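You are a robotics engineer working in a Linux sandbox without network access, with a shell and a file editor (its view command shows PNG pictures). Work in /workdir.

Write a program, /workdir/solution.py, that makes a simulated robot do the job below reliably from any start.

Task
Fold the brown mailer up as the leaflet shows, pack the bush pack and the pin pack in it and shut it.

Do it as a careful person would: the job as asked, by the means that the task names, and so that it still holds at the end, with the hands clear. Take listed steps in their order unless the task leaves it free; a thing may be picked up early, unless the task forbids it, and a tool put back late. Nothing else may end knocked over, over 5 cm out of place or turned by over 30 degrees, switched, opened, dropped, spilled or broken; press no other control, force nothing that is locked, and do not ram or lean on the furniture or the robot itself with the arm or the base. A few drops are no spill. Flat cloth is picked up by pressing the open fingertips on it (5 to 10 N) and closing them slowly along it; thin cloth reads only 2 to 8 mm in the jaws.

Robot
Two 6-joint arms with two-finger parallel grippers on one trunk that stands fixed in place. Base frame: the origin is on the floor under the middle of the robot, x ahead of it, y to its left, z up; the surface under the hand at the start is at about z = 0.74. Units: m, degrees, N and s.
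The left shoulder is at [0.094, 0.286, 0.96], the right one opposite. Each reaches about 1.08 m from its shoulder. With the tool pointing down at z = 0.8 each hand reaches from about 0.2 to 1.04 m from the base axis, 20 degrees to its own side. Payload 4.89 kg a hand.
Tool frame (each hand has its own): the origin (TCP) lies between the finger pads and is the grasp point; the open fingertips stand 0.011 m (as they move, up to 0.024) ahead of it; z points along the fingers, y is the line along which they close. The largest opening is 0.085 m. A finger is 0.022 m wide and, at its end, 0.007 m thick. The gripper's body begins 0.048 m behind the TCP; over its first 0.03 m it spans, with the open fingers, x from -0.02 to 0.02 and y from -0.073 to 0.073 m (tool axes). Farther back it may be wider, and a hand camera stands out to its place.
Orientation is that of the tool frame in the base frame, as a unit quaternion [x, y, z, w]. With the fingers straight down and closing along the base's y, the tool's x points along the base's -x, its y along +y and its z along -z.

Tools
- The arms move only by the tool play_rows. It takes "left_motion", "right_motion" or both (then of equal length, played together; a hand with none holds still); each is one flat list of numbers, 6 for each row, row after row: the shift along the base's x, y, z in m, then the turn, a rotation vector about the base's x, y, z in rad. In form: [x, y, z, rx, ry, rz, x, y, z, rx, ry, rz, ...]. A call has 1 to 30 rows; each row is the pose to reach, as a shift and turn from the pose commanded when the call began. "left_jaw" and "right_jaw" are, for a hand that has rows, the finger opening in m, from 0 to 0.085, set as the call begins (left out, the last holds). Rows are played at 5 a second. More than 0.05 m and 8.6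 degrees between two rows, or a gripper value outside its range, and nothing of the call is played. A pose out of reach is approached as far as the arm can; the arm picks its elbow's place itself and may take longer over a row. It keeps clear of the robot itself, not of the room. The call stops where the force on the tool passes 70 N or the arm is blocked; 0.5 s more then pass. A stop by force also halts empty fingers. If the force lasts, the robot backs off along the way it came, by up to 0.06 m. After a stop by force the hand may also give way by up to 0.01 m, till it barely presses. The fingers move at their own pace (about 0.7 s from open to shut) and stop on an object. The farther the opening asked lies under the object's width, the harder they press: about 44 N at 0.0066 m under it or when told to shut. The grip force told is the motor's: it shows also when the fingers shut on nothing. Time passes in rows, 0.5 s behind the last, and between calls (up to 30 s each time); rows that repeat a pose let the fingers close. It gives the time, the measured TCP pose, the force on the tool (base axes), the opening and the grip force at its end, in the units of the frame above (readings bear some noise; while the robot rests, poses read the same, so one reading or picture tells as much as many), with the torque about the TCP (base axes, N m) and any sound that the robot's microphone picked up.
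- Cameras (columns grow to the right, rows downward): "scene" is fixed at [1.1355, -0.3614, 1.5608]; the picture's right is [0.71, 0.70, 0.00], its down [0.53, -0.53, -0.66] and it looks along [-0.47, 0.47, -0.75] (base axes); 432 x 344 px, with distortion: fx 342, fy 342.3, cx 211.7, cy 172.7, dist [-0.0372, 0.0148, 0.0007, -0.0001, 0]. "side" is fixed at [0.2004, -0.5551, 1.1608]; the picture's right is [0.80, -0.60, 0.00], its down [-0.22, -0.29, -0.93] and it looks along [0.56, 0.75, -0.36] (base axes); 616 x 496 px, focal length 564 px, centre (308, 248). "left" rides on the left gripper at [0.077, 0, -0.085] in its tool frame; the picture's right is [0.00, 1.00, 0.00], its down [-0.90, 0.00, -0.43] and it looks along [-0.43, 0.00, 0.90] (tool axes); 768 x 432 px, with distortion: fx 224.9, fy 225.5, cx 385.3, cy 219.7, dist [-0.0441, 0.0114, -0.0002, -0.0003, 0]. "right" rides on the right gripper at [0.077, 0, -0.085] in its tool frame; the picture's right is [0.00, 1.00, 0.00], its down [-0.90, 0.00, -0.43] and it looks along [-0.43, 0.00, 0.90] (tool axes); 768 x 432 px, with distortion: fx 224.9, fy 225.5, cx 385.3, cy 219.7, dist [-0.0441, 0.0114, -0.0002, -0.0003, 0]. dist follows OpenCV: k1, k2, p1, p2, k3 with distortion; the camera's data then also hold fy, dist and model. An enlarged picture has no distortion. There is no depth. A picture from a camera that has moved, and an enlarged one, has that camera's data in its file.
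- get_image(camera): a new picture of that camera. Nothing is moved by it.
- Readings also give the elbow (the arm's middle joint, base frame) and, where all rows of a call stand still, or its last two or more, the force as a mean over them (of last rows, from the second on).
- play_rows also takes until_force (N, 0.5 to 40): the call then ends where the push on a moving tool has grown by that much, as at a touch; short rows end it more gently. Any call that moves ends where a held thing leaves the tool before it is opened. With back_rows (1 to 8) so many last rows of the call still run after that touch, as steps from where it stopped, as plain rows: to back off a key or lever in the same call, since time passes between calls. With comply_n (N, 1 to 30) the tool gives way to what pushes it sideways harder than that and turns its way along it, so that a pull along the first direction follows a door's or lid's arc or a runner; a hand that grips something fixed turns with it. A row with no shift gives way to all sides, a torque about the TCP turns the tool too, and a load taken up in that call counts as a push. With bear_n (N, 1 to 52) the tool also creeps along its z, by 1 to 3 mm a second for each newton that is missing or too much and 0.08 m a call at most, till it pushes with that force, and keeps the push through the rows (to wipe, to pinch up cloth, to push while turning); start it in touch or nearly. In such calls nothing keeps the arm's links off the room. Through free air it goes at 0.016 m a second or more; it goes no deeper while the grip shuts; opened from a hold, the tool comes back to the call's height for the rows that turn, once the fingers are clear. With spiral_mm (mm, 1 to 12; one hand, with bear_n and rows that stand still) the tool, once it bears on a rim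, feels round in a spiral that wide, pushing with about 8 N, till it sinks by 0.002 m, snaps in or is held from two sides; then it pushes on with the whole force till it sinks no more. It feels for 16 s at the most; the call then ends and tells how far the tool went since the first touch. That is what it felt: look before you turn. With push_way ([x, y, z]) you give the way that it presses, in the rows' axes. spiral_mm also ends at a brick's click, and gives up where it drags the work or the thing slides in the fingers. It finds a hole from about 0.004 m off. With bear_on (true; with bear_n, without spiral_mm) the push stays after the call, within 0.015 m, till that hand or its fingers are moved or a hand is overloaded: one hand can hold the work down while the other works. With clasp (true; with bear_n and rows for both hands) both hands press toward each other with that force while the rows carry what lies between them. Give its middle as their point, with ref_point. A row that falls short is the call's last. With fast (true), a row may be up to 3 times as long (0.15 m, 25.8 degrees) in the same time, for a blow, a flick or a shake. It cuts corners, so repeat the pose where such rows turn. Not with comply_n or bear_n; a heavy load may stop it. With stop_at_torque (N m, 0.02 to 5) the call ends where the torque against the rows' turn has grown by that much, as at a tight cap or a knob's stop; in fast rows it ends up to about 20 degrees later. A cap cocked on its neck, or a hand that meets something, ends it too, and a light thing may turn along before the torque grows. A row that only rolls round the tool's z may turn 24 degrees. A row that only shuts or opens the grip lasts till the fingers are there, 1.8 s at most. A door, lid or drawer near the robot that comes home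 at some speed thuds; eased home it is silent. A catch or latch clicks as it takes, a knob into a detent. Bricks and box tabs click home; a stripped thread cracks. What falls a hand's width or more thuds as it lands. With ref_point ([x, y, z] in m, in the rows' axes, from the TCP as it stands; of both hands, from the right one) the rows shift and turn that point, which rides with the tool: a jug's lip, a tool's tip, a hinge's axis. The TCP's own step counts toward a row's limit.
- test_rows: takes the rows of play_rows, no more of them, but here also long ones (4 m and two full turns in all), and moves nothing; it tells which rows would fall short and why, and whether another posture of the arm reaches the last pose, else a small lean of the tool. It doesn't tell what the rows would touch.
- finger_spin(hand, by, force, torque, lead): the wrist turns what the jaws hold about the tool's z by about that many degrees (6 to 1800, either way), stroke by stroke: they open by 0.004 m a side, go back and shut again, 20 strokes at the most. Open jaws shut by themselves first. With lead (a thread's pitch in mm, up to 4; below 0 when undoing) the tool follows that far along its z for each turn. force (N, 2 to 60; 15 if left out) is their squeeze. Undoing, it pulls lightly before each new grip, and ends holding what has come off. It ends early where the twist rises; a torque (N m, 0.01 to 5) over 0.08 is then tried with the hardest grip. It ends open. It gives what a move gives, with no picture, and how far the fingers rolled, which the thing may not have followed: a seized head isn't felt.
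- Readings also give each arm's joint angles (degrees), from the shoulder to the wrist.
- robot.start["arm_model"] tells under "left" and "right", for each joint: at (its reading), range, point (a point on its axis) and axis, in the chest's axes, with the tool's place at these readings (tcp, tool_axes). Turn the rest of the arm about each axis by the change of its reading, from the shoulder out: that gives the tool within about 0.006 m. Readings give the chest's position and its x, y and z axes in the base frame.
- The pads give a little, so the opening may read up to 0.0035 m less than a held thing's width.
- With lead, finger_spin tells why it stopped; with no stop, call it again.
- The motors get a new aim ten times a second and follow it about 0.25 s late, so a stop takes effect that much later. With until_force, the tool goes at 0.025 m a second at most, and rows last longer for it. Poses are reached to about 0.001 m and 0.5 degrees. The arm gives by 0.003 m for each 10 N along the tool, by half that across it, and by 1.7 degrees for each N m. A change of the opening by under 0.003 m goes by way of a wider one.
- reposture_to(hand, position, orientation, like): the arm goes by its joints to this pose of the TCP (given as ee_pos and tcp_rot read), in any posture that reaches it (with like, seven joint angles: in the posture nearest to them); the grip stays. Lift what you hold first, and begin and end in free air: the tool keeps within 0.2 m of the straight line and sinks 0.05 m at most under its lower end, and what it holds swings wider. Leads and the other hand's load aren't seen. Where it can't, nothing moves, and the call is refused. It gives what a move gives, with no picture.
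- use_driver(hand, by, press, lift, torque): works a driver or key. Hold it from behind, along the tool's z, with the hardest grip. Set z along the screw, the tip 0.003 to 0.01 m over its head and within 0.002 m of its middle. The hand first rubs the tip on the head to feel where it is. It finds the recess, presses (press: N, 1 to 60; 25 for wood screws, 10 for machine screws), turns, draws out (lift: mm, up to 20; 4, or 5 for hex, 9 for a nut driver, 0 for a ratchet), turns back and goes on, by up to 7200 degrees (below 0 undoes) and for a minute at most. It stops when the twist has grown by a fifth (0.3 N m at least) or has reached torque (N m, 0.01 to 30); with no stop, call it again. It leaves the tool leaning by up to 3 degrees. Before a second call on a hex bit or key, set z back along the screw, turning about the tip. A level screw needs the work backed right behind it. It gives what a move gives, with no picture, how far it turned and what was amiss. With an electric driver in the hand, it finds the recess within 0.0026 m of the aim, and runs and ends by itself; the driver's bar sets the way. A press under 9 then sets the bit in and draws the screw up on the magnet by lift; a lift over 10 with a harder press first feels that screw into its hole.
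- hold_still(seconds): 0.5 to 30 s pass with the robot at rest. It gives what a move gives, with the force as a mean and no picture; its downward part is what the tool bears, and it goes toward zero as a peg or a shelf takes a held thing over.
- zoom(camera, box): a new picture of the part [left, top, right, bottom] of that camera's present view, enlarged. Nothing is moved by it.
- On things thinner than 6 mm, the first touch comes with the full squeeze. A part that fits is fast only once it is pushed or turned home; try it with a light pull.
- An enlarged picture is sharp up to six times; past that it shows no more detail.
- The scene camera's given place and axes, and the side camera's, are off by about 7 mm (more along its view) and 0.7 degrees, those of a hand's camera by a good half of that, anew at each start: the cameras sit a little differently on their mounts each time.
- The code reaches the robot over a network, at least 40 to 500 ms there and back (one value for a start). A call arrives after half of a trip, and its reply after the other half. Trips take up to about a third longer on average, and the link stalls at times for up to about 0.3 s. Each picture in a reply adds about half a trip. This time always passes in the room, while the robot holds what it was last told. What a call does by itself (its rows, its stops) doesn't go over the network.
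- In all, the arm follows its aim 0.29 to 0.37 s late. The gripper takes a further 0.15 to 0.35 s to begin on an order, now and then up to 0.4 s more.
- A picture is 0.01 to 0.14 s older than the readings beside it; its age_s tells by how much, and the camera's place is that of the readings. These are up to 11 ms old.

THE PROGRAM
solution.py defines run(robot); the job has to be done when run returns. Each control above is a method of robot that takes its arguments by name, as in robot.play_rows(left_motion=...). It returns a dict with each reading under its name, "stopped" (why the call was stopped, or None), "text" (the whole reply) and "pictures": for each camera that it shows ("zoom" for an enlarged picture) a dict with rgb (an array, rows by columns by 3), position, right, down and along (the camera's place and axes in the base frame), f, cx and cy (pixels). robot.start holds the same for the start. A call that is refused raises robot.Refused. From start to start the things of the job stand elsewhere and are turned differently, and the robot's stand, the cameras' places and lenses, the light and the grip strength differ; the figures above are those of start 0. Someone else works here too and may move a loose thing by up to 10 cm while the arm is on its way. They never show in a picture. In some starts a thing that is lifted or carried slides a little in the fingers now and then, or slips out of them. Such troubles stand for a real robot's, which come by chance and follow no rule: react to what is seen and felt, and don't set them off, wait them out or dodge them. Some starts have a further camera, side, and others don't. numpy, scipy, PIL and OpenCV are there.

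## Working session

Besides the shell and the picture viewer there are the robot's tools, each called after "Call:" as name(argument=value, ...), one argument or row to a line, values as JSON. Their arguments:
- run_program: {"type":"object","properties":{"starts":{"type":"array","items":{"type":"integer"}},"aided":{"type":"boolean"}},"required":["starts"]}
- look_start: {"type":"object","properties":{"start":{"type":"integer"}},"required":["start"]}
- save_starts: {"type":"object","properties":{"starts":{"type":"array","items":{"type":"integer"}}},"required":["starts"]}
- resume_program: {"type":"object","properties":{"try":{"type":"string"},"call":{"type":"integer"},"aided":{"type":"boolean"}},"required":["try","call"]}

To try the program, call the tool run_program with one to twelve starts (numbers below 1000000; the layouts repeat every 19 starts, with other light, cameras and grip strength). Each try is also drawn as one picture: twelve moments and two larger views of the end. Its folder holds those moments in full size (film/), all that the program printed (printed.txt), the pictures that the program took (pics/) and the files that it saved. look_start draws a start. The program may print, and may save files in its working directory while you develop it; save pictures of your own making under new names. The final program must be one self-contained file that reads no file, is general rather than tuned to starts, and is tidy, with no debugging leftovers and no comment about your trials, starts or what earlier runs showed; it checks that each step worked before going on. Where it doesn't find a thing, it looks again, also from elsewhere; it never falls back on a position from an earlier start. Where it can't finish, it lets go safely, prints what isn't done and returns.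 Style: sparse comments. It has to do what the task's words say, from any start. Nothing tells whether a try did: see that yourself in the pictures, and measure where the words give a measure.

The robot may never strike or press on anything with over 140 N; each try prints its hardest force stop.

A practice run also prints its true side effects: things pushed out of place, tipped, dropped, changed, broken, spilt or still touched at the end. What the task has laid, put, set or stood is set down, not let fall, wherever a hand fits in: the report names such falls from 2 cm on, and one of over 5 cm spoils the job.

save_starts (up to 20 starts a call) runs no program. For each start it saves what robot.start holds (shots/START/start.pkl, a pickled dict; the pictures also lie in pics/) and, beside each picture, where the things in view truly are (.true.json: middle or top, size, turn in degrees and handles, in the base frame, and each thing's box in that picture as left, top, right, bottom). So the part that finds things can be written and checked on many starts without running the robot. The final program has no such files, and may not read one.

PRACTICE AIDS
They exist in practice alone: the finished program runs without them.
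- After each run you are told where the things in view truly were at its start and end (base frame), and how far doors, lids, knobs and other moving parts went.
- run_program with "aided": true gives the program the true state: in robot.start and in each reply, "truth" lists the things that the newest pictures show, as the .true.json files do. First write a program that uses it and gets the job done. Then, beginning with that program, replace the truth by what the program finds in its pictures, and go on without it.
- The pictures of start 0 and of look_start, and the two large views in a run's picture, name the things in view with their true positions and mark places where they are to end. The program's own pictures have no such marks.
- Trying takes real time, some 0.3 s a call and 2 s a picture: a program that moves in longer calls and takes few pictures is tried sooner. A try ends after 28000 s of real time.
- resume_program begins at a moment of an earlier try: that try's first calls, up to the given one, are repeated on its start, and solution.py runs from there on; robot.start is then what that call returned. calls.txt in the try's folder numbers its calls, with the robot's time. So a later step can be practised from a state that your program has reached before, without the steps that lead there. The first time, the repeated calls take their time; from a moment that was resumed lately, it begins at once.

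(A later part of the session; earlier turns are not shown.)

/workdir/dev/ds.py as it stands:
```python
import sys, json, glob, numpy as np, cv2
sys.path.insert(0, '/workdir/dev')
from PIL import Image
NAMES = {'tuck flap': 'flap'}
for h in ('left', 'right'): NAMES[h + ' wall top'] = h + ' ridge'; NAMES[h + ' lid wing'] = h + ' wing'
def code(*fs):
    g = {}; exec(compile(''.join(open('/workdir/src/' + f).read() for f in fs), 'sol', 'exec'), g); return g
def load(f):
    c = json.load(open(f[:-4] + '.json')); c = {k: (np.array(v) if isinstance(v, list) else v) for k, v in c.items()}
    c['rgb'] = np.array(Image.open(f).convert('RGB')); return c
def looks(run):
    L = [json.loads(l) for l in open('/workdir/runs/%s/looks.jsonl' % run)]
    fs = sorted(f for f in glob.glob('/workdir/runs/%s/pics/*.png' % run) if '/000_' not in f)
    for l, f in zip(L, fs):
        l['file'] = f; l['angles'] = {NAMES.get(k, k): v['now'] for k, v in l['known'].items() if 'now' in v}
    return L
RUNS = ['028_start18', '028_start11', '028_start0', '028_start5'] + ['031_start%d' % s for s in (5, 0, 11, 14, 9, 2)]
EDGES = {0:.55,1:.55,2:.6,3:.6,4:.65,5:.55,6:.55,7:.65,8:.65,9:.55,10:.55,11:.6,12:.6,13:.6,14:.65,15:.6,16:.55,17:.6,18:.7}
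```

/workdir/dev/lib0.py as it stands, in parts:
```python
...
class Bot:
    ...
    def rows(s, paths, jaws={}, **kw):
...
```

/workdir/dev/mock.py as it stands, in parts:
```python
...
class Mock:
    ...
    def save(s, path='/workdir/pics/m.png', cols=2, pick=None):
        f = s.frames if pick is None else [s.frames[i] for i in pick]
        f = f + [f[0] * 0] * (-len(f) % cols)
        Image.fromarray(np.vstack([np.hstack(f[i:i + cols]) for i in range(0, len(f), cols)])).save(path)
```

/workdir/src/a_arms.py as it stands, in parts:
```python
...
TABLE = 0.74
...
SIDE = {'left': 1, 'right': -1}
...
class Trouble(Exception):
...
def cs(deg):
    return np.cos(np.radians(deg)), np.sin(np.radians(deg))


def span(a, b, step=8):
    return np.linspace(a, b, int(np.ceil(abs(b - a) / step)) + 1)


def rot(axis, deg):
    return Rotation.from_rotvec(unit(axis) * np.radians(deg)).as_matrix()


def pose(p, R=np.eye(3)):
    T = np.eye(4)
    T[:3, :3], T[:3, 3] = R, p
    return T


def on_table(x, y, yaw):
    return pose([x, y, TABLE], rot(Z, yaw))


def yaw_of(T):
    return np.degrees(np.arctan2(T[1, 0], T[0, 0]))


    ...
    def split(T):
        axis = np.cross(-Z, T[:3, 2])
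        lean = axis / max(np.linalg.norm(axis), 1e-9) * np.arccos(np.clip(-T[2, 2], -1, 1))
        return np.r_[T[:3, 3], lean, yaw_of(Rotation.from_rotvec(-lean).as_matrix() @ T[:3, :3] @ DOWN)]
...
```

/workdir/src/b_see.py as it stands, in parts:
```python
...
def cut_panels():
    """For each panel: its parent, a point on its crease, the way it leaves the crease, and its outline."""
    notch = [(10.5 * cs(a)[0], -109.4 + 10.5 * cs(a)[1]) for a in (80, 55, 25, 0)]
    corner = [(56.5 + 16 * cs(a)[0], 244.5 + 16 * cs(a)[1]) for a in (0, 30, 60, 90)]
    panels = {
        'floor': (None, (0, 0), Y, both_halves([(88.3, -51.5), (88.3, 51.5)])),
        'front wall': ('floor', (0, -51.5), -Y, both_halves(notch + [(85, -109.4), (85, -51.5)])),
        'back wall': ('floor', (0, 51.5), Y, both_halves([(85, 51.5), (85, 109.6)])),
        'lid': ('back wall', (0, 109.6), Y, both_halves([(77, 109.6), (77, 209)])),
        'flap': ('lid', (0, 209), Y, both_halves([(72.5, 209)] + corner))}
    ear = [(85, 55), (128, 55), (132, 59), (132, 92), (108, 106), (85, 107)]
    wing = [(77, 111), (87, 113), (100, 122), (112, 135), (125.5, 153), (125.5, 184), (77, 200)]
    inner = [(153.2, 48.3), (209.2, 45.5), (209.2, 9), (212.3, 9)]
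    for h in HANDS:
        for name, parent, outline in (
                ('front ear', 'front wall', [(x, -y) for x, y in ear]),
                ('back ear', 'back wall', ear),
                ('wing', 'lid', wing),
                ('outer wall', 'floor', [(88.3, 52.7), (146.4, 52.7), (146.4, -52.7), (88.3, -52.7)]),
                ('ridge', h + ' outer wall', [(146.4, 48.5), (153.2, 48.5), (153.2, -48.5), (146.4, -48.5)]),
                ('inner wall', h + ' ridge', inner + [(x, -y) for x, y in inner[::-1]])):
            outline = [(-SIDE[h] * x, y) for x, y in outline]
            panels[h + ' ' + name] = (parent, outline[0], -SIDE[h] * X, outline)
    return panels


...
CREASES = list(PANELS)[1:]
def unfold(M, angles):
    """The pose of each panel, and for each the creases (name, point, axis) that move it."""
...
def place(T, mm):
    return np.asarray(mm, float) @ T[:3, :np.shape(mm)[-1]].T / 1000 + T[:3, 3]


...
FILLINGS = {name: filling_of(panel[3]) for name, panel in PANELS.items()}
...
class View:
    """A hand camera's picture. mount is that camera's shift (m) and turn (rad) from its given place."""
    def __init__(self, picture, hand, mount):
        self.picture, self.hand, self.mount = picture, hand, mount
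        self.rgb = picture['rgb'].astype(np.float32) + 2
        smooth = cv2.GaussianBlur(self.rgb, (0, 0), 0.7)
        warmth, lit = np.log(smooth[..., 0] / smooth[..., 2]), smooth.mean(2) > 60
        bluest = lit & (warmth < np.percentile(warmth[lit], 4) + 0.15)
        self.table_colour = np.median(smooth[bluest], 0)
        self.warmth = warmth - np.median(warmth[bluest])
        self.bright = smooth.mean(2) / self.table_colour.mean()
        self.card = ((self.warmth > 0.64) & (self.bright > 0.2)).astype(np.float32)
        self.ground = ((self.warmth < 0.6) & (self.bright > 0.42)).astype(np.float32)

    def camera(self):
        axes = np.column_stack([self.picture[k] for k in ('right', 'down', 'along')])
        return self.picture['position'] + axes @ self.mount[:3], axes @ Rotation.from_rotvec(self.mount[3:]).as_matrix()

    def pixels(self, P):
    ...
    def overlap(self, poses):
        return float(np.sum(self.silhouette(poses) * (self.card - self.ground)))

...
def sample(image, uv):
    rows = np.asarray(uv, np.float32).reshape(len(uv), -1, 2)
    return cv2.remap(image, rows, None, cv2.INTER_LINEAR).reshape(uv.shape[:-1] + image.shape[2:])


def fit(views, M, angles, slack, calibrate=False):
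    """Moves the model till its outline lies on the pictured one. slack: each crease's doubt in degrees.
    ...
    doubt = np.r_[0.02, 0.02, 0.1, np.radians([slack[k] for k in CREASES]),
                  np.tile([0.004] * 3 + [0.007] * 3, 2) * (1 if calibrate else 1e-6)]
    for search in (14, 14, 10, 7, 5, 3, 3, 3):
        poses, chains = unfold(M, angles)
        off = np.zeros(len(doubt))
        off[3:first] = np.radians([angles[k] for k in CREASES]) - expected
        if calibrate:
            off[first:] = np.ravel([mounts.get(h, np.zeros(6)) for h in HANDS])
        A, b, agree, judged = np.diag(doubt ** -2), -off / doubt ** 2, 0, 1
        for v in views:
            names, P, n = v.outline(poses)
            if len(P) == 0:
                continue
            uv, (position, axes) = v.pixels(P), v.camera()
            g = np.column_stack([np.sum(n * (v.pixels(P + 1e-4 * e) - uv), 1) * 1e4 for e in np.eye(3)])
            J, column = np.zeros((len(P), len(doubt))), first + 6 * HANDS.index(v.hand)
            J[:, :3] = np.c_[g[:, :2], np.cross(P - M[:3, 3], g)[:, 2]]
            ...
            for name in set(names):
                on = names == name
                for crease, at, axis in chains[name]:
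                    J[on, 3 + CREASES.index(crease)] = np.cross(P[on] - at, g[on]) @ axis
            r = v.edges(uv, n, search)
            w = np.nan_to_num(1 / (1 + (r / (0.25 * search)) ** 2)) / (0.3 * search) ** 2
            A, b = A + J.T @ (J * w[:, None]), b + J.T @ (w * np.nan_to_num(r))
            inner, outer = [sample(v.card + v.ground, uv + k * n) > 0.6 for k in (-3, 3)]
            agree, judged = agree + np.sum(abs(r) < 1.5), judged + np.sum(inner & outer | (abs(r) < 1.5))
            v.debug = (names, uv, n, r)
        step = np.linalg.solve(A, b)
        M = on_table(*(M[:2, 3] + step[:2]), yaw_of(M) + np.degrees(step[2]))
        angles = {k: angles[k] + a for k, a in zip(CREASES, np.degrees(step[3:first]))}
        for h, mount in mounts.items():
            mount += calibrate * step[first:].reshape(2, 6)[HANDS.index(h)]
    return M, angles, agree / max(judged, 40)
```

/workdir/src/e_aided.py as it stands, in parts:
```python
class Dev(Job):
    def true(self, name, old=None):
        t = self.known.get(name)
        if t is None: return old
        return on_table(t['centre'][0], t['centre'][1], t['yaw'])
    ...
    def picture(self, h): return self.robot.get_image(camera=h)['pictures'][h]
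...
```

```bash
cd /workdir; cat > dev/p3.py <<'E'
from ds import *
import time,pickle,sys
globals().update(code('a_arms.py','b_see.py'))
np.set_printoptions(precision=1,suppress=True,linewidth=200)
MO=pickle.load(open('mounts.pkl','rb')); rng=np.random.default_rng(0)
def groups(L):
    i=8
    while i<len(L):
        g=[L[i]]
        if i+1<len(L) and L[i+1]['call']==L[i]['call']+1: g.append(L[i+1])
        i+=len(g)
        if 'look' in g[0]['where'] or np.linalg.norm(np.array(g[0]['tool'])[:2,3]-g[0]['known']['brown mailer']['centre'][:2])<0.22 and g[0]['tool'][2][3]>0.93: yield g
def stage(a):
    return sum([a['back wall']>45,a['front wall']>45,a['right back ear']>45,a['left back ear']>45,a['left outer wall']>45,a['right outer wall']>45,a['right wing']>45,a['left wing']>45,a['flap']>25,a['lid']>60])
def draw(vs,M,a):
    ims=[]
    for v in vs:
        im=cv2.resize(v.picture['rgb'],None,fx=2,fy=2); names,uv,n,r=v.debug
        for p,x in zip(uv,r): cv2.circle(im,tuple(np.round(2*p+.5).astype(int).tolist()),1,(0,255,0) if abs(x)<1 else (255,255,0) if abs(x)<1.5 else (255,0,0),-1)
        ims.append(im[:560,440:1100])
    return ims
if __name__=='__main__':
  res={}; ims=[]
  for run in RUNS[4:]+RUNS[:1]:
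    for g in groups(looks(run)):
        l=g[-1]; t=l['known']['brown mailer']; M0=on_table(*t['centre'][:2],t['yaw']); true={k:l['angles'].get(k,0) for k in CREASES}
        vs=[View(load(x['file']),x['camera'],MO[run][x['camera']].copy()) for x in g]
        st=stage(true); slack={k:(5 if st and (abs(true[k])>5 or k in('lid','flap') or 'wing' in k) else 1) for k in CREASES}
        a0={k:true[k]+rng.normal()*slack[k]*.6 for k in CREASES}
        M,a,q=fit(vs,on_table(*(M0[:2,3]+rng.uniform(-.008,.008,2)),t['yaw']+rng.uniform(-3,3)),a0,slack)
        e=np.r_[1000*M0[:3,:3].T[:2,:2]@(M[:2,3]-M0[:2,3]),(yaw_of(M)-t['yaw']+180)%360-180,a['back wall']-true['back wall'],a['front wall']-true['front wall'],a['lid']+a['back wall']-true['lid']-true['back wall'],10*q]
        res.setdefault((st,''.join(x['camera'][0] for x in g)),[]).append(e)
        if run==sys.argv[1] and st: ims+=draw(vs,M,a)[-1:]
  for k,e in sorted(res.items()): e=np.array(e); print(k,len(e),'mean',e.mean(0),'sd',e.std(0),'max',abs(e).max(0)[:3],'qmin %.1f'%e[:,-1].min())
  ims=[ims[i] for i in (0,2,3,6,7,8,9,12,15)]
  Image.fromarray(np.vstack([np.hstack(ims[i:i+3]) for i in (0,3,6)])).save('/workdir/pics/s.png')
E
cd dev; time python3 p3.py 031_start14
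```

```text
(0, 'lr') 33 mean [-0.2  0.   0.1  0.1 -0.   0.4  9.6] sd [0.5 0.5 0.3 0.2 0.3 0.2 0.2] max [1.  0.9 0.4] qmin 9.2
(1, 'lr') 14 mean [-0.1 -0.1  0.1  0.8  0.1 -0.8  9.6] sd [0.5 0.6 0.2 0.4 0.5 0.4 0.1] max [1.2 1.2 0.5] qmin 9.4
(2, 'lr') 7 mean [ 0.  -0.2  0.3  0.5 -1.  -0.8  9.4] sd [0.5 0.5 0.3 0.5 0.4 0.3 0.1] max [1.  0.8 0.5] qmin 9.3
(2, 'r') 7 mean [-0.7  0.  -0.3  1.  -0.5 -0.8  9.6] sd [0.4 0.5 0.2 1.1 2.  0.9 0.3] max [1.6 0.7 0.7] qmin 8.9
(3, 'l') 7 mean [ 0.6  0.4  0.4  0.   0.  -0.9  9.4] sd [0.5 0.4 0.2 0.4 1.1 0.7 0.2] max [1.4 1.2 0.6] qmin 9.1
(3, 'r') 7 mean [-0.8 -0.4 -0.2  0.  -2.3 -0.5  9.6] sd [0.3 0.4 0.1 0.6 3.9 1.  0.2] max [1.2 1.1 0.3] qmin 9.2
(4, 'l') 7 mean [ 0.5  0.   0.4 -0.5  0.4 -0.6  9.6] sd [0.6 0.5 0.2 0.6 4.3 0.7 0.1] max [1.6 1.  0.7] qmin 9.4
(5, 'l') 7 mean [ 0.1  0.   0.3 -0.3 -2.3 -0.3  9.5] sd [0.7 0.3 0.2 0.4 2.8 0.7 0.2] max [1.  0.5 0.5] qmin 9.1
(5, 'r') 7 mean [-0.6  0.1 -0.3 -0.   0.5 -0.5  9.7] sd [0.5 0.5 0.1 0.3 2.4 0.4 0.1] max [1.7 0.8 0.4] qmin 9.5
(6, 'r') 14 mean [-0.6 -0.2 -0.1 -0.6 -1.4 -0.7  9.5] sd [0.5 0.6 0.1 0.3 3.6 0.4 0.3] max [1.6 1.2 0.3] qmin 8.8
(7, 'l') 7 mean [ 0.2 -0.3  0.1 -0.1 -0.9 -1.5  9.2] sd [0.5 0.5 0.2 0.8 2.1 0.7 0.1] max [1.2 0.9 0.4] qmin 9.1
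(7, 'r') 7 mean [-0.5 -0.3 -0.3 -0.9 -1.7 -0.8  9.6] sd [0.5 0.4 0.  0.7 2.2 0.6 0.1] max [1.3 0.8 0.4] qmin 9.4
(8, 'l') 7 mean [-0.  -0.1  0.2 -0.5 -1.3 -0.9  9.2] sd [0.5 0.4 0.1 0.6 1.9 0.6 0.1] max [0.9 0.6 0.4] qmin 8.9
(9, 'l') 7 mean [-0.  -0.8  0.3 -0.3 -0.2  0.   9.2] sd [0.6 1.1 0.2 0.8 1.7 0.2 0.2] max [0.9 3.4 0.7] qmin 9.0
(9, 'lr') 21 mean [-0.1 -0.3 -0.  -0.3 -0.1 -0.1  9.6] sd [0.3 0.9 0.2 0.6 1.  0.1 0.1] max [0.7 2.7 0.4] qmin 9.3
(10, 'lr') 7 mean [-0.  -0.8 -0.2 -0.6  0.7 -6.3  9.7] sd [0.4 0.8 0.1 0.7 0.7 2.4 0.3] max [0.5 2.7 0.5] qmin 9.1
real	0m37.510s
user	0m33.620s
sys	0m3.702s
```

View /workdir/pics/s.png

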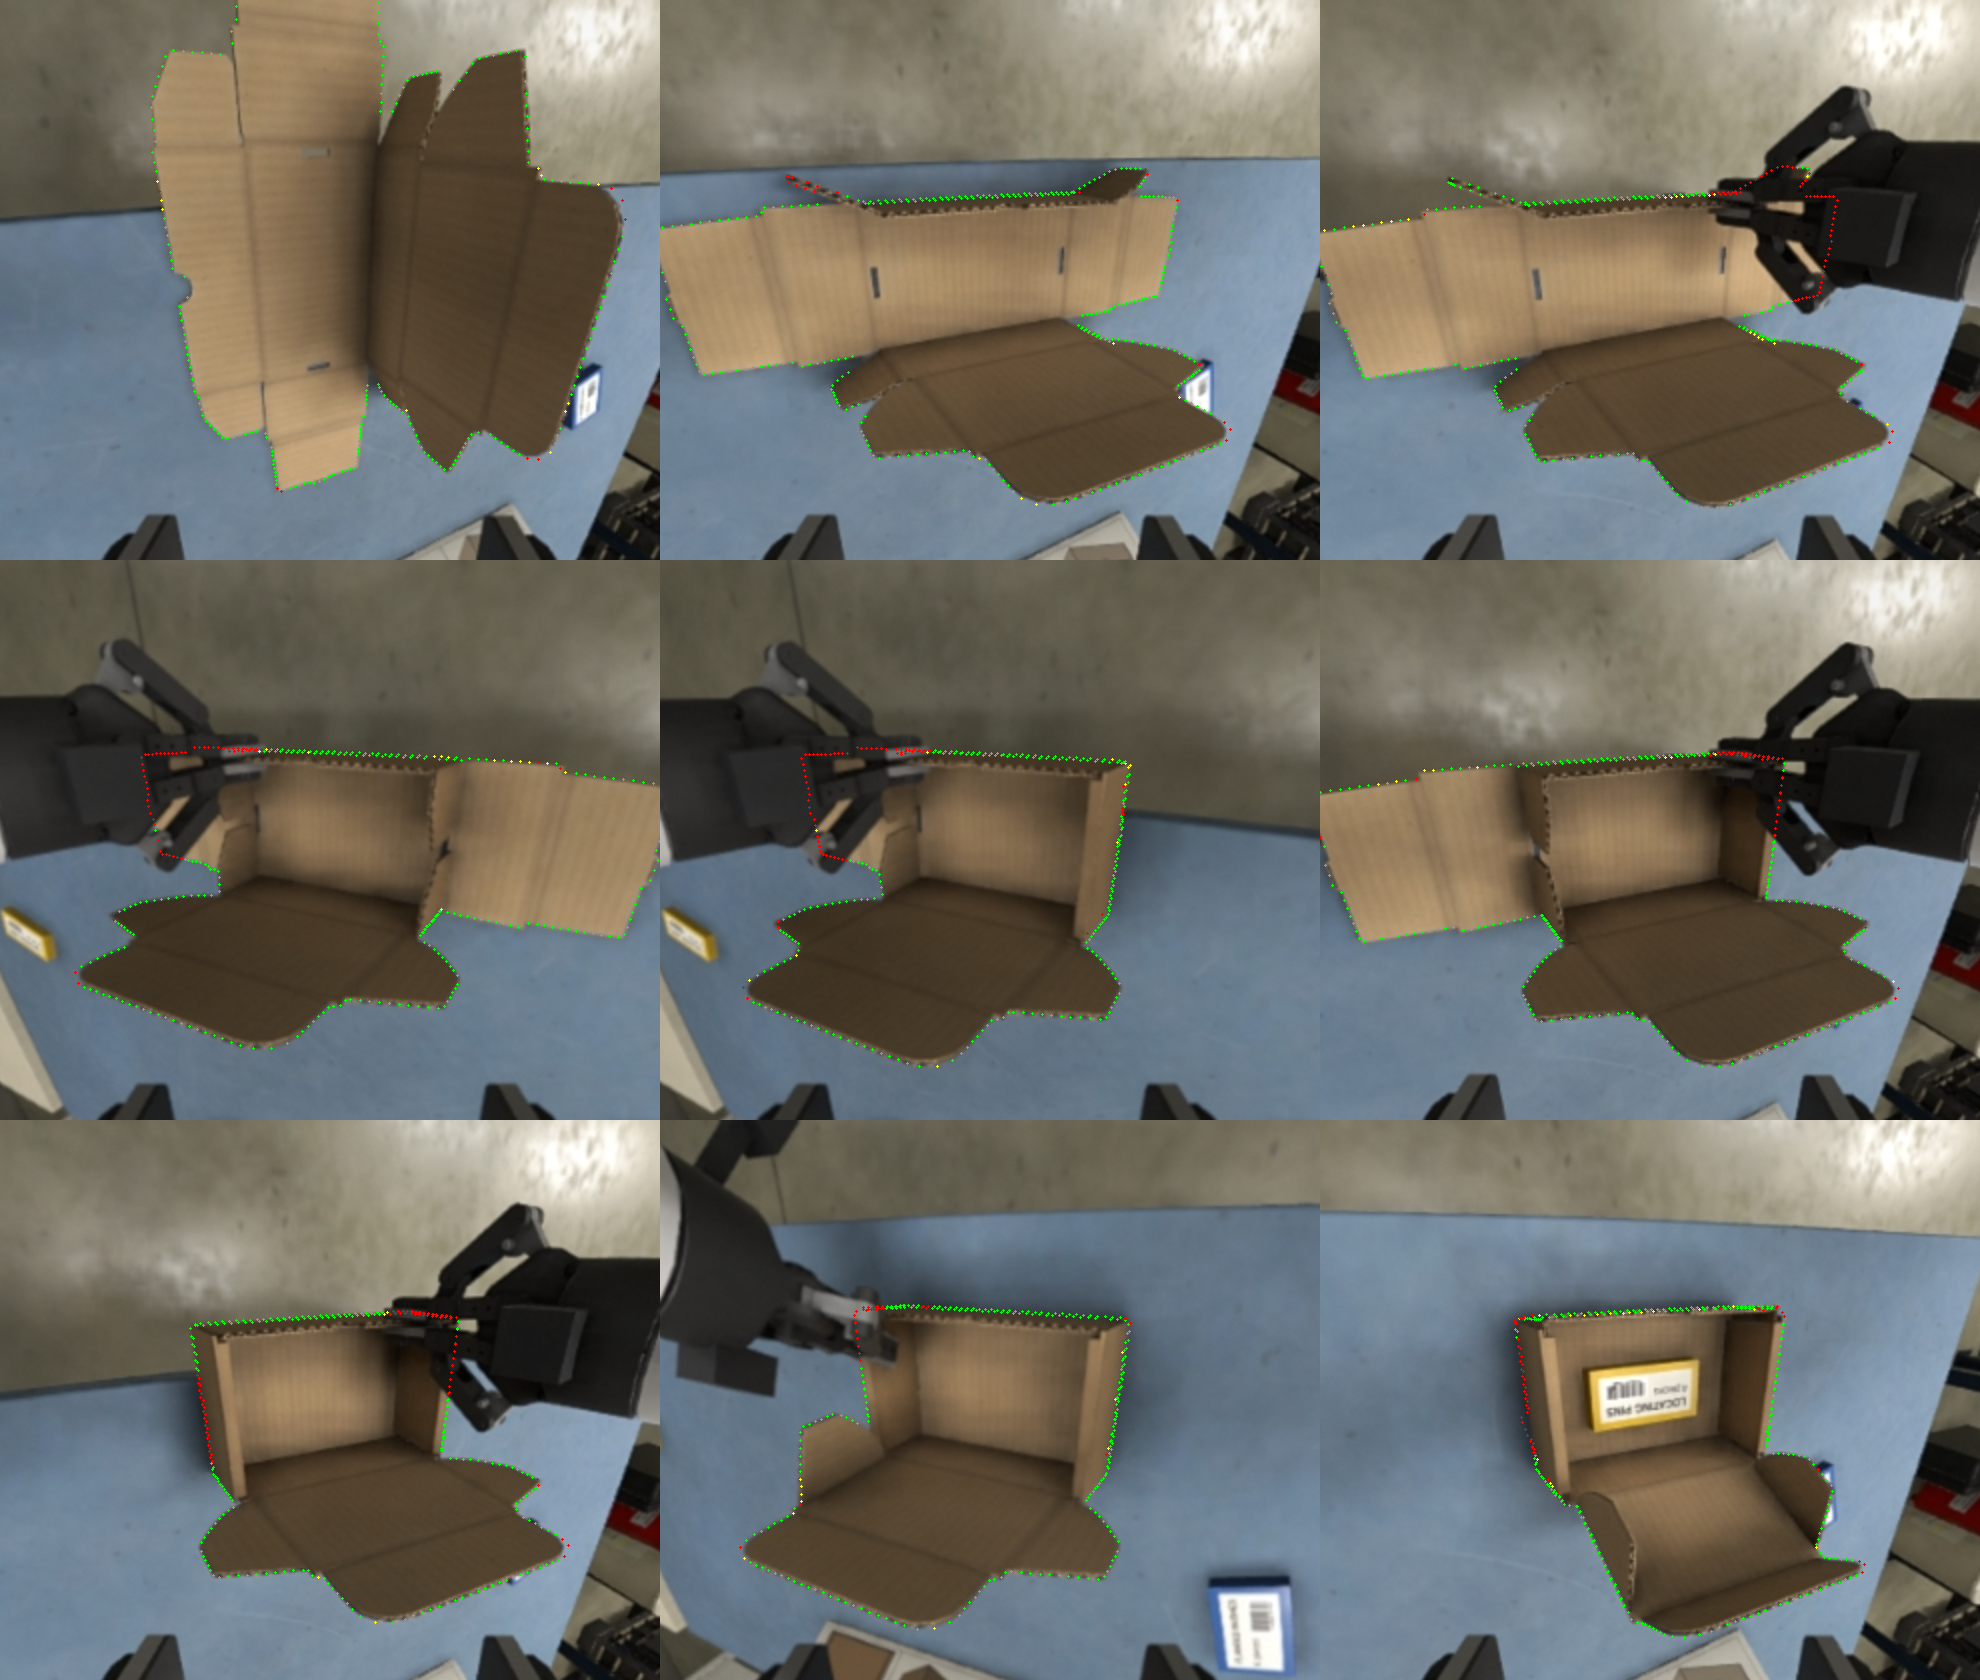

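```bash
cd /workdir; python3 - <<'E'
s=open('src/b_see.py').read()
s=s.replace("(56.5 + 16 * cs(a)[0], 244.5 + 16 * cs(a)[1]) for a in (0, 30, 60, 90)","(52.5 + 20 * cs(a)[0], 240.5 + 20 * cs(a)[1]) for a in (0, 30, 60, 90)")
s=s.replace("self.ground = ((self.warmth < 0.6) & (self.bright > 0.42)).astype(np.float32)","self.table = ((abs(self.warmth) < 0.15) & (self.bright > 0.2)).astype(np.float32)\n        self.ground = np.maximum(self.table, (self.warmth < 0.6) & (self.bright > 0.42))")
open('src/b_see.py','w').write(s)
E
cat > dev/p4.py <<'E'
from ds import *
import time,pickle,sys
globals().update(code('a_arms.py','b_see.py'))
MO=pickle.load(open('mounts.pkl','rb')); rows={'pin pack':[],'bush pack':[]}
g=np.stack(np.meshgrid(np.arange(-60,60,1.)+.5,np.arange(40,-40,-1.)-.5),-1)
def crop(v,t,z):
    T=pose([*t['centre'][:2],z],rot(Z,t['yaw'])); uv=v.pixels(place(T,g))
    if uv[...,0].min()<0 or uv[...,0].max()>767 or uv[...,1].min()<0 or uv[...,1].max()>(370 if abs(uv[...,0]-385).max()<70 else 290): return None
    return sample(v.picture['rgb'],uv)
for run in RUNS[:1]+RUNS[4:]:
    for name in rows:
        ims=[]
        for l in looks(run):
            if name not in l['fresh']: continue
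            t=l['known'][name]; v=View(load(l['file']),l['camera'],MO[run][l['camera']]); im=crop(v,t,t['centre'][2]+.008)
            if im is not None: ims.append((np.linalg.norm(v.camera()[0]-t['centre']),im))
        ims.sort(key=lambda x:x[0]); n=len(ims); pick=[ims[int(i)][1] for i in np.linspace(0,n-1,8)**2/(n-1)]
        rows[name].append(np.hstack(pick))
Image.fromarray(np.hstack([np.vstack(r) for r in rows.values()])).save('/workdir/pics/s.png')
E
cd dev; python3 p4.py
```

```text
(no output)
```

View /workdir/pics/s.png

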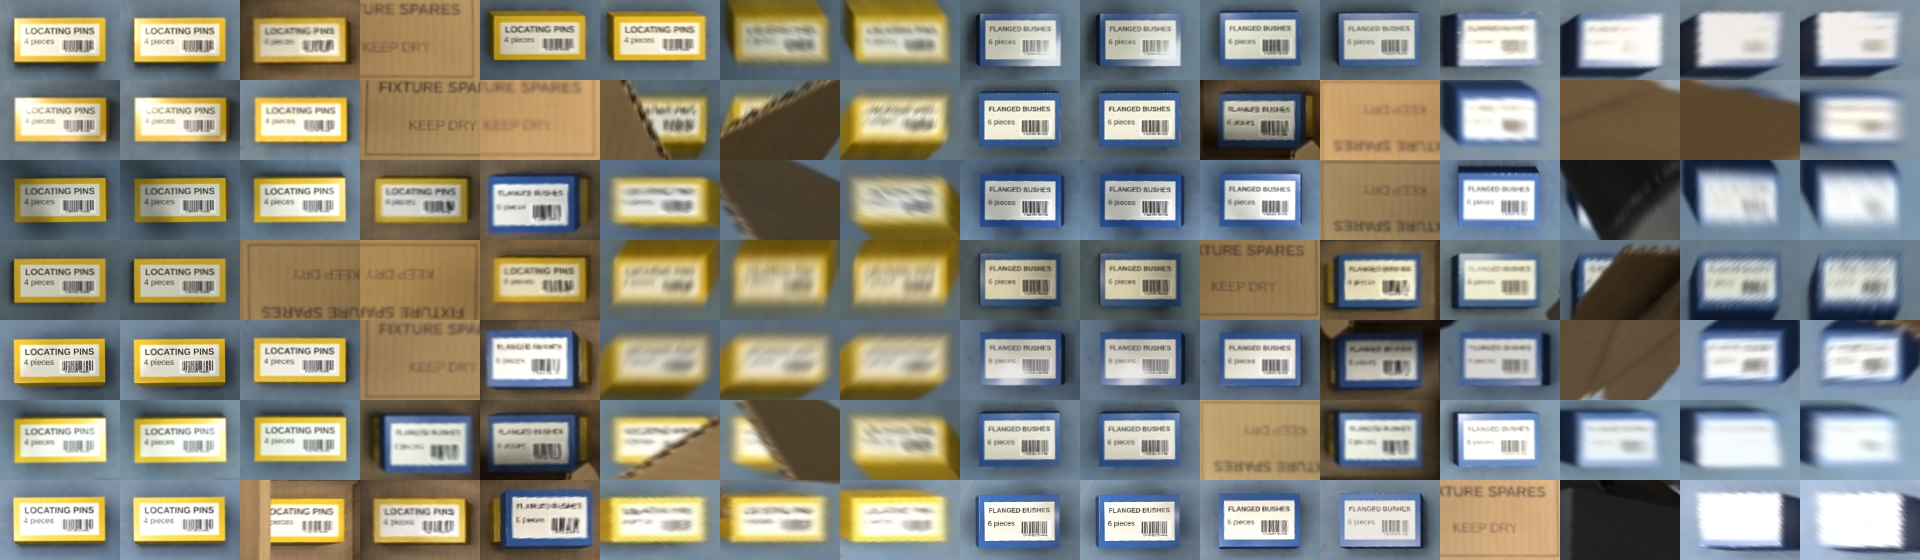

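```bash
cd /workdir; for r in 031_start11 028_start18 031_start2 031_start5 031_start9 031_start14; do echo == $r; python3 dev/lg.py $r 0 400 b | grep -E "pin\[|bus\[" | grep -v "shut\|lid_forward\|backstop\|pinch_side" | sed -E 's/bro\[[^]]*\] -?[0-9]+( t[0-9]+)?//; s/[a-z]+=-?[0-9]+ //g' | tr -s ' ' | tr '\n' ';' | cut -c1-900; echo; done; grep -h "put_in" runs/031_start0/log.txt | sed -E 's/[a-z]+=-?[0-9]+ //g' | cut -c1-200
```

```text
== 031_start11
1 photos pin[.846,-.481,.748] 45 bus[.757,.145,.748] 0 ;26 pick bus[.757,.146,.748] 0 ;27 take bus[.758,.145,.759] 0 ;28 bus[.842,.3,.748] 0 ;228 take pin[.846,-.481,.76] 45 ;229 put_in pin[.676,-.095,.765] 90 ;230 put_in pin[.71,.08,.77] 90 ;231 put_in pin[.71,.08,.754] 90 touch;232 put_in pin[.712,.08,.751] 90 ;245 take bus[.841,.298,.759] 0 ;246 put_in bus[.674,.255,.762] -90 ;247 put_in bus[.71,.079,.786] -90 ;248 put_in bus[.71,.08,.767] -90 touch;266 leave_side pin[.712,.079,.751] 90 ;

== 028_start18
1 photos pin[.785,-.271,.748] -13 bus[.8,.383,.748] 51 ;26 pick pin[.785,-.268,.748] -13 ;27 pin[.804,-.338,.749] -13 ;28 pin[.804,-.338,.748] -13 ;36 pick bus[.799,.384,.748] 51 ;37 bus[.8,.421,.748] 51 t1 ;38 bus[.8,.421,.748] 51 ;235 photos pin[.811,-.431,.748] -13 ;241 pick pin[.811,-.429,.748] -13 ;242 put_in pin[.74,-.093,.764] -90 ;243 put_in pin[.776,.081,.772] -90 ;244 put_in pin[.777,.082,.755] -90 touch;245 put_in pin[.78,.081,.751] -90 ;258 put_in bus[.766,.319,.748] 75 LEFT ;

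== 031_start2
1 photos pin[.802,-.314,.748] -54 bus[.66,.268,.748] -89 ;27 take pin[.802,-.314,.76] -54 ;28 pin[.84,-.342,.749] -54 ;29 pin[.84,-.342,.748] -54 ;37 pick bus[.661,.268,.748] -89 ;38 take bus[.661,.268,.76] -89 ;39 bus[.7,.34,.75] -89 ;40 bus[.7,.34,.748] -89 ;245 pick pin[.841,-.342,.748] -54 ;246 take pin[.84,-.342,.76] -54 ;247 put_in pin[.674,-.093,.763] -90 ;248 put_in pin[.711,.081,.772] -90 ;249 put_in pin[.71,.082,.755] -90 t1 touch;250 put_in pin[.712,.082,.751] -90 ;262 pick bus[.699,.34,.748] -89 ;263 take bus[.699,.34,.76] -89 ;264 put_in bus[.677,.256,.762] -90 ;265 put_in bus[.71,.081,.788] -90 ;266 put_in bus[.71,.081,.767] -90 touch;

== 031_start5
1 photos pin[.708,-.258,.748] -117 bus[.863,.277,.748] 70 ;22 photos pin[.649,-.311,.748] -117 ;29 take pin[.649,-.311,.76] -117 ;30 pin[.809,-.379,.748] -117 ;40 take bus[.863,.277,.76] 70 ;41 bus[.85,.3,.749] 70 ;42 bus[.85,.3,.748] 70 ;242 take pin[.809,-.379,.76] -117 ;243 put_in pin[.626,-.094,.763] -90 ;244 put_in pin[.66,.08,.771] -91 ;245 put_in pin[.66,.08,.754] -90 touch;246 put_in pin[.663,.08,.751] -90 ;259 take bus[.85,.3,.76] 70 ;260 put_in bus[.628,.254,.763] 90 ;261 put_in bus[.664,.079,.788] 90 ;262 put_in bus[.664,.079,.767] 90 touch;

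== 031_start9
1 photos pin[.692,-.061,.748] 148 bus[.652,.462,.748] 94 ;27 take pin[.692,-.061,.759] 148 ;28 pin[.81,-.38,.749] 148 ;29 pin[.81,-.379,.748] 148 ;222 take pin[.81,-.379,.76] 148 ;223 put_in pin[.626,-.093,.762] 90 ;224 put_in pin[.66,.082,.771] 90 ;225 put_in pin[.66,.082,.754] 90 touch;226 put_in pin[.661,.081,.751] 90 ;239 take bus[.652,.462,.76] 94 ;240 put_in bus[.627,.254,.762] 91 ;241 put_in bus[.661,.081,.786] 91 ;242 put_in bus[.661,.08,.767] 91 touch;243 put_in pin[.662,.081,.751] 90 bus[.662,.08,.767] 90 ;255 photos pin[.661,.081,.751] 90 bus[.661,.08,.767] 90 ;

== 031_start14
1 photos pin[.873,-.523,.748] -107 bus[.932,.208,.748] -159 ;26 pick bus[.931,.209,.748] -159 ;27 take bus[.931,.207,.759] -159 ;28 bus[.911,.302,.748] -159 ;230 photos pin[.92,-.598,.748] -114 ;236 pick pin[.921,-.599,.748] -114 ;237 take pin[.92,-.598,.76] -114 ;238 put_in pin[.727,-.094,.761] -90 ;239 put_in pin[.762,.08,.769] -90 ;240 put_in pin[.761,.08,.751] -90 touch;241 put_in pin[.763,.08,.751] -90 ;254 take bus[.911,.302,.761] -159 ;255 put_in bus[.723,.258,.765] -90 ;256 put_in bus[.76,.081,.786] -90 ;257 put_in bus[.76,.082,.767] -90 ;270 photos pin[.763,.08,.751] -89 bus[.76,.083,.767] -90 ;

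262 656s put_in: pin[0.624, -0.095, 0.764] 90.0 t0 |r p176.2,-35.5,44.6 F0.0,0.9,-1.3 g44.1 e1.2,-0.5,0.7 
263 660s put_in: pin[0.66, 0.08, 0.771] 90.0 t0 |r p2.0,0.4,51.3 F-0.1,0.1,-1.4 g44.1 e2.0,0.4,-0.6 
264 663s put_in: bro[0.658, 0.081, 0.741] -90.0 t0 pin[0.66, 0.082, 0.751] 90.0 t0 |r p-0.2,0.1,31.5 F0.1,-0.4,2.4 g44.1 e-0.2,0.1,1.6 
265 665s put_in: bro[0.66, 0.081, 0.741] -90.0 t0 pin[0.662, 0.082, 0.751] 90.0 t0 |r p-0.2,0.0,30.4 F0.3,-0.5,-0.9 g51.8 e-0.2,0.0,0.5 
266 669s put_in: pin[0.662, 0.081, 0.751] 90.0 t0 |r p60.3,-70.3,222.4 F0.0,0.9,0.3 g51.8 e0.3,-0.3,0.5 
279 694s put_in: bus[0.628, 0.255, 0.763] 90.0 t0 |l p-174.4,-31.9,43.0 F0.2,-0.4,-1.7 g54.1 e0.6,3.1,0.8 
280 698s put_in: bus[0.661, 0.08, 0.786] 90.0 t0 |l p-0.4,1.5,65.3 F-1.2,0.2,-1.9 g54.1 e-0.4,1.5,-0.9 
281 702s put_in: bus[0.661, 0.08, 0.767] 90.0 t0 |l p-0.1,1.4,46.5 F-0.1,-0.2,0.0 g54.1 e-0.1,1.4,2.3 !! stopped in row 11 (left hand): the force on the tool changed by as much as was asked; the comma
282 704s put_in: bus[0.662, 0.08, 0.767] 90.0 t0 |l p-0.1,1.4,46.5 F0.3,0.2,-0.1 g62.6 e-0.1,1.4,-0.0 
283 707s put_in: |l p-59.9,-67.6,220.7 F-0.2,0.4,0.3 g62.6 e0.1,2.4,0.5 
```

```bash
cd /workdir; python3 - <<'E'
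s=open('src/b_see.py').read()
s=s.replace('''        self.warmth = warmth - np.median(warmth[bluest])
        self.bright = smooth.mean(2) / self.table_colour.mean()
        self.card = ((self.warmth > 0.64) & (self.bright > 0.2)).astype(np.float32)
        self.table = ((abs(self.warmth) < 0.15) & (self.bright > 0.2)).astype(np.float32)
        self.ground = np.maximum(self.table, (self.warmth < 0.6) & (self.bright > 0.42))
''','''        tint = smooth / np.median(smooth[bluest], 0)
        warmth, bright = np.log(tint[..., 0] / tint[..., 2]), tint.mean(2)
        rows, columns = np.indices(bright.shape)
        x, y = abs(columns - picture['cx']) / picture['f'], (rows - picture['cy']) / picture['f']
        past_fingers = (y < 0.12) | (y < 0.64) & (x < 0.3)

        def mask(pixels, darkest):
            return (pixels & (bright > darkest) & past_fingers).astype(np.float32)
        self.yellow = mask(tint[..., 1] > 1.9 * tint[..., 2], 0.3)
        self.blue = mask(warmth < -0.16, 0.1)
        self.white = mask((warmth > 0.15) & (warmth < 0.62), 0.55)
        self.card = mask(warmth > 0.64, 0.2) * (1 - self.yellow)
        self.table = mask(abs(warmth) < 0.16, 0.2)
        self.top = mask(abs(warmth) < 0.16, 0.65)
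        self.ground = np.maximum(self.table, mask(warmth < 0.6, 0.42))
''').replace("        self.table_colour = np.median(smooth[bluest], 0)\n","")
s=s.replace("A, b, agree, judged = np.diag(doubt ** -2), -off / doubt ** 2, 0, 1","A, b, shares = np.diag(doubt ** -2), -off / doubt ** 2, []")
s=s.replace('''            agree, judged = agree + np.sum(abs(r) < 1.5), judged + np.sum(inner & outer | (abs(r) < 1.5))
''','''            shares.append(np.sum(abs(r) < 1.5) / max(np.sum(inner & outer | (abs(r) < 1.5)), 40))
''').replace("return M, angles, agree / max(judged, 40)","return M, angles, min(shares, default=0)")
s+='''

def search(views, M, angles, distance, angle):
    """The pose within distance (m) and angle of M at which the model covers most card and least background."""
    poses = unfold(np.eye(4), angles)[0]
    P = 1000 * np.vstack([place(poses[name], spots) for name, spots in FILLINGS.items() if len(spots)])
    for far, step, wide, turn_step in ((distance, 0.02, angle, 10), (0.02, 0.004, 10, 2.5)):
        steps = span(-far, far, step)
        shifts, best = np.array([(x, y, 0) for x in steps for y in steps]), []
        for yaw in yaw_of(M) + span(-wide, wide, turn_step):
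            points = place(on_table(*M[:2, 3], yaw), P) + shifts[:, None]
            scores = sum(sample(v.card - v.ground, v.pixels(points)).sum(1) for v in views)
            best.append((scores.max(), *(M[:2, 3] + shifts[scores.argmax(), :2]), yaw))
        M = on_table(*max(best)[1:])
    return M


def scan(views, M, angles, crease, low, high):
    """The crease's angle that explains the pictures best; where they can't tell, the expected one."""
    def score(a):
        poses = unfold(M, {**angles, crease: a})[0]
        return sum(v.overlap(poses) for v in views) - 0.5 * abs(a - angles[crease])
    return max([angles[crease], *span(low, high, 8)], key=score)


def ground_plan(corner, size, z, cell):
    """A grid of points at height z, with rows along the base's y and columns along its x."""
    xs, ys = [a + np.arange(0, length, cell) for a, length in zip(corner, size)]
    return np.stack(np.broadcast_arrays(xs[None], ys[:, None], z), -1)


def table_edge(views):
    grid, starts = ground_plan((0.35, -0.4), (0.55, 0.8), TABLE, 0.002), []
    for v in views:
        uv = v.pixels(grid)
        top, floor = [cv2.blur(sample(m, uv), (15, 1)) for m in (v.top, v.ground - v.table)]
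        rows, columns = np.nonzero((top[:, 24:] > 0.9) & (floor[:, :-24] > 0.5))
        starts += [grid[0, 17 + columns[rows == row][0], 0] for row in set(rows)]
    return np.median(starts) if len(starts) > 100 else None


PACKS = {'pin pack': (92, 44), 'bush pack': (82, 54)}


def find_pack(view, name, around, radius, floor=0):
    """Matches a white label in a coloured rim on the plane of the pack's top. Returns the score and the pose."""
    cell, half = 0.002, 34
    grid = ground_plan(around[:2] - radius - half * cell, [2 * (radius + half * cell)] * 2,
                       TABLE + (floor + 16) / 1000, cell)
    uv = view.pixels(grid)
    colour, white = sample(view.yellow if name == 'pin pack' else view.blue, uv), sample(view.white, uv)
    beside = sample(np.maximum.reduce([view.table, view.card, view.yellow, view.blue]), uv)
    layers = np.maximum(white, 0.7 * colour), np.maximum(colour, 0.4 * white), beside
    y, x = 1000 * cell * (np.indices((2 * half + 1,) * 2) - half)
    best = []
    for yaw in range(-90, 90, 4):
        c, s = cs(yaw)
        out = np.maximum(abs(c * x + s * y) - PACKS[name][0] / 2, abs(c * y - s * x) - PACKS[name][1] / 2)
        score = 1
        for layer, zone in zip(layers, (out < -8, (out > -6) & (out < 0), (out > 1) & (out < 9))):
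            score = score * cv2.matchTemplate(layer, (zone / zone.sum()).astype(np.float32), cv2.TM_CCORR)
        row, column = np.unravel_index(score.argmax(), score.shape)
        best.append((score.max(), *grid[row + half, column + half, :2], yaw))
    return max(best)[0], on_table(*max(best)[1:])
'''
open('src/b_see.py','w').write(s)
E
cat > dev/p5.py <<'E'
from ds import *
import time,pickle,sys
globals().update(code('a_arms.py','b_see.py'))
np.set_printoptions(precision=1,suppress=True,linewidth=200)
MO=pickle.load(open('mounts.pkl','rb')); flat=dict.fromkeys(CREASES,0)
def err(P,t): return '%.0f/%.0f'%(1000*np.hypot(*(P[:2,3]-t['centre'][:2])),(yaw_of(P)-t['yaw']+90)%180-90)
for run in RUNS[:1]+RUNS[4:]:
    L=looks(run); vs=[View(load(l['file']),l['camera'],MO[run][l['camera']]) for l in L[:8]]; t0=time.process_time()
    M=search(vs[:2],on_table(.77,0,0),flat,.36,180); t1=time.process_time()
    print(run,err(M,L[1]['known']['brown mailer']),'%.1fs'%(t1-t0),'edge',table_edge(vs[:2]),table_edge(vs),EDGES[int(run.split('start')[1])],end=' ')
    for name in PACKS:
        for v in vs[:2]:
            s,P=find_pack(v,name,np.array([.8,.3*SIDE[v.hand]]),.4); print(name[0]+v.hand[0],'%.2f'%s,err(P,L[1]['known'][name]),end=' ')
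    print('%.1fs'%(time.process_time()-t1))
    for l in L[8:]:
        v=View(load(l['file']),l['camera'],MO[run][l['camera']])
        for name in PACKS:
            t=l['known'][name]; d=np.linalg.norm(v.camera()[0]-t['centre']); z=1000*(t['centre'][2]-.748)
            if (d<.26 or z>2) and name in l['fresh']:
                s,P=find_pack(v,name,np.array(t['centre']),.15,z); print('%s%s %.2f %s;'%(name[0],'B%.0f'%z if z>2 else '',s,err(P,t)),end=' ')
    print()
E
cd dev; python3 p5.py
```

```text
028_start18 4/1 3.5s edge 0.7 0.7 0.7 pl 0.19 665/67 pr 0.61 1/-1 bl 0.47 6/7 br 0.17 574/-1 0.9s
p 0.67 0/-1; p 0.85 0/-1; b 0.83 2/-1; b 0.61 3/-1; p 0.72 0/-1; p 0.14 130/-77; p 0.86 2/-1; pB3 0.97 2/0; pB3 0.93 0/0; pB3 0.26 2/0; b 0.85 0/-1; pB3 0.00 212/-4; b 0.55 3/-1; pB3 0.96 0/0; pB3 0.95 0/0; pB3 0.95 0/0; pB3 0.14 132/0; pB3 0.14 154/0; 
031_start5 2/1 2.1s edge 0.743 0.552 0.55 pl 0.20 503/-77 pr 0.58 3/-1 bl 0.84 1/0 br 0.19 588/-84 0.9s
p 0.75 0/-1; p 0.79 2/-1; p 0.54 2/-1; b 0.94 0/0; b 0.66 2/0; p 0.78 0/-1; p 0.59 2/-1; pB3 0.97 0/0; pB3 0.91 0/0; pB3 0.00 209/4; b 0.95 0/0; pB3 0.00 209/-28; b 0.66 2/0; pB3 0.29 4/4; bB19 0.71 0/0; pB3 0.36 90/88; bB19 0.52 4/0; pB3 0.28 4/4; bB19 0.64 0/-1; pB3 0.14 171/0; bB19 0.10 198/-8; pB3 0.14 149/0; bB19 0.12 198/0; 
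031_start0 2/1 2.7s edge None 0.556 0.55 pl 0.20 561/-55 pr 0.58 1/1 bl 0.88 1/-1 br 0.19 741/43 0.9s
p 0.70 0/1; p 0.88 0/1; b 0.84 0/-1; b 0.94 0/-1; p 0.81 0/1; p 0.87 0/1; pB3 0.97 2/0; pB3 0.94 0/0; pB3 0.00 100/32; b 0.82 0/-1; pB3 -0.00 212/-4; b 0.94 0/-1; pB3 0.28 4/0; bB19 0.58 2/0; pB3 0.26 4/0; bB19 0.57 4/0; pB3 0.25 4/0; bB19 0.44 6/-1; pB3 0.14 194/0; bB19 0.13 187/0; pB3 0.14 164/0; bB19 0.12 196/0; 
031_start11 4/2 2.5s edge 0.6 0.602 0.6 pl 0.20 637/-31 pr 0.64 2/1 bl 0.84 1/-2 br 0.17 383/-74 1.1s
b 0.81 0/2; b 0.89 0/2; p 0.83 0/1; p 0.71 2/1; pB3 0.97 0/0; pB3 0.96 0/0; pB3 0.00 143/44; b 0.79 2/2; pB3 0.00 105/0; b 0.82 2/2; pB3 0.29 3/0; bB19 0.63 2/0; pB3 0.28 3/0; bB19 0.59 2/0; pB3 0.30 3/0; bB19 0.47 6/0; pB3 0.14 184/0; bB19 0.10 190/-8; pB3 0.14 191/0; bB19 0.09 178/4; 
031_start14 1/0 2.7s edge 0.6479999999999999 0.6499999999999999 0.65 pl 0.19 766/-67 pr 0.32 8/-11 bl 0.72 4/1 br 0.16 316/-19 1.2s
b 0.91 3/1; b 0.71 3/1; p 0.82 0/1; p 0.85 2/0; p 0.64 0/0; pB3 0.97 2/0; pB3 0.90 0/0; pB3 0.00 102/28; b 0.89 2/1; pB3 0.00 195/-16; b 0.69 3/1; pB3 0.28 4/0; bB19 0.60 2/0; pB3 0.27 4/-4; bB19 0.53 4/0; pB3 0.24 4/-1; bB19 0.50 4/0; pB3 0.14 160/0; bB19 0.13 198/0; pB3 0.14 188/0; bB19 0.13 180/0; 
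031_start9 1/0 2.4s edge None 0.552 0.55 pl 0.57 8/2 pr 0.32 7/6 bl 0.70 4/0 br 0.16 970/84 0.9s
p 0.62 0/2; p 0.82 0/2; p 0.75 0/-2; p 0.81 2/-2; pB3 0.98 0/0; pB3 0.91 0/0; pB3 0.13 2/0; b 0.91 0/0; pB3 0.00 212/-4; b 0.88 2/0; pB3 0.28 3/4; bB19 0.62 2/0; pB3 0.28 4/0; bB19 0.51 4/0; pB3 0.28 4/0; bB19 0.44 3/0; pB3 0.14 180/0; bB19 0.11 191/-8; pB3 0.14 188/0; bB19 0.12 192/0; 
031_start2 12/-2 2.3s edge 0.6 0.6 0.6 pl 0.20 540/60 pr 0.59 0/0 bl 0.78 0/-1 br 0.17 584/-77 0.9s
p 0.72 0/0; p 0.88 0/0; b 0.94 0/-1; b 0.89 3/-1; p 0.73 2/0; p 0.89 2/0; pB3 0.98 0/0; pB3 0.91 0/0; pB3 0.64 0/0; b 0.95 0/-1; pB3 0.00 143/-72; b 0.91 0/-1; pB3 0.27 3/4; bB19 0.66 0/0; pB3 0.27 4/-4; bB19 0.56 2/0; pB3 0.28 3/0; bB19 0.49 3/-4; pB3 0.14 177/0; bB19 0.12 196/0; pB3 0.14 167/0; bB19 0.12 193/0; 
```

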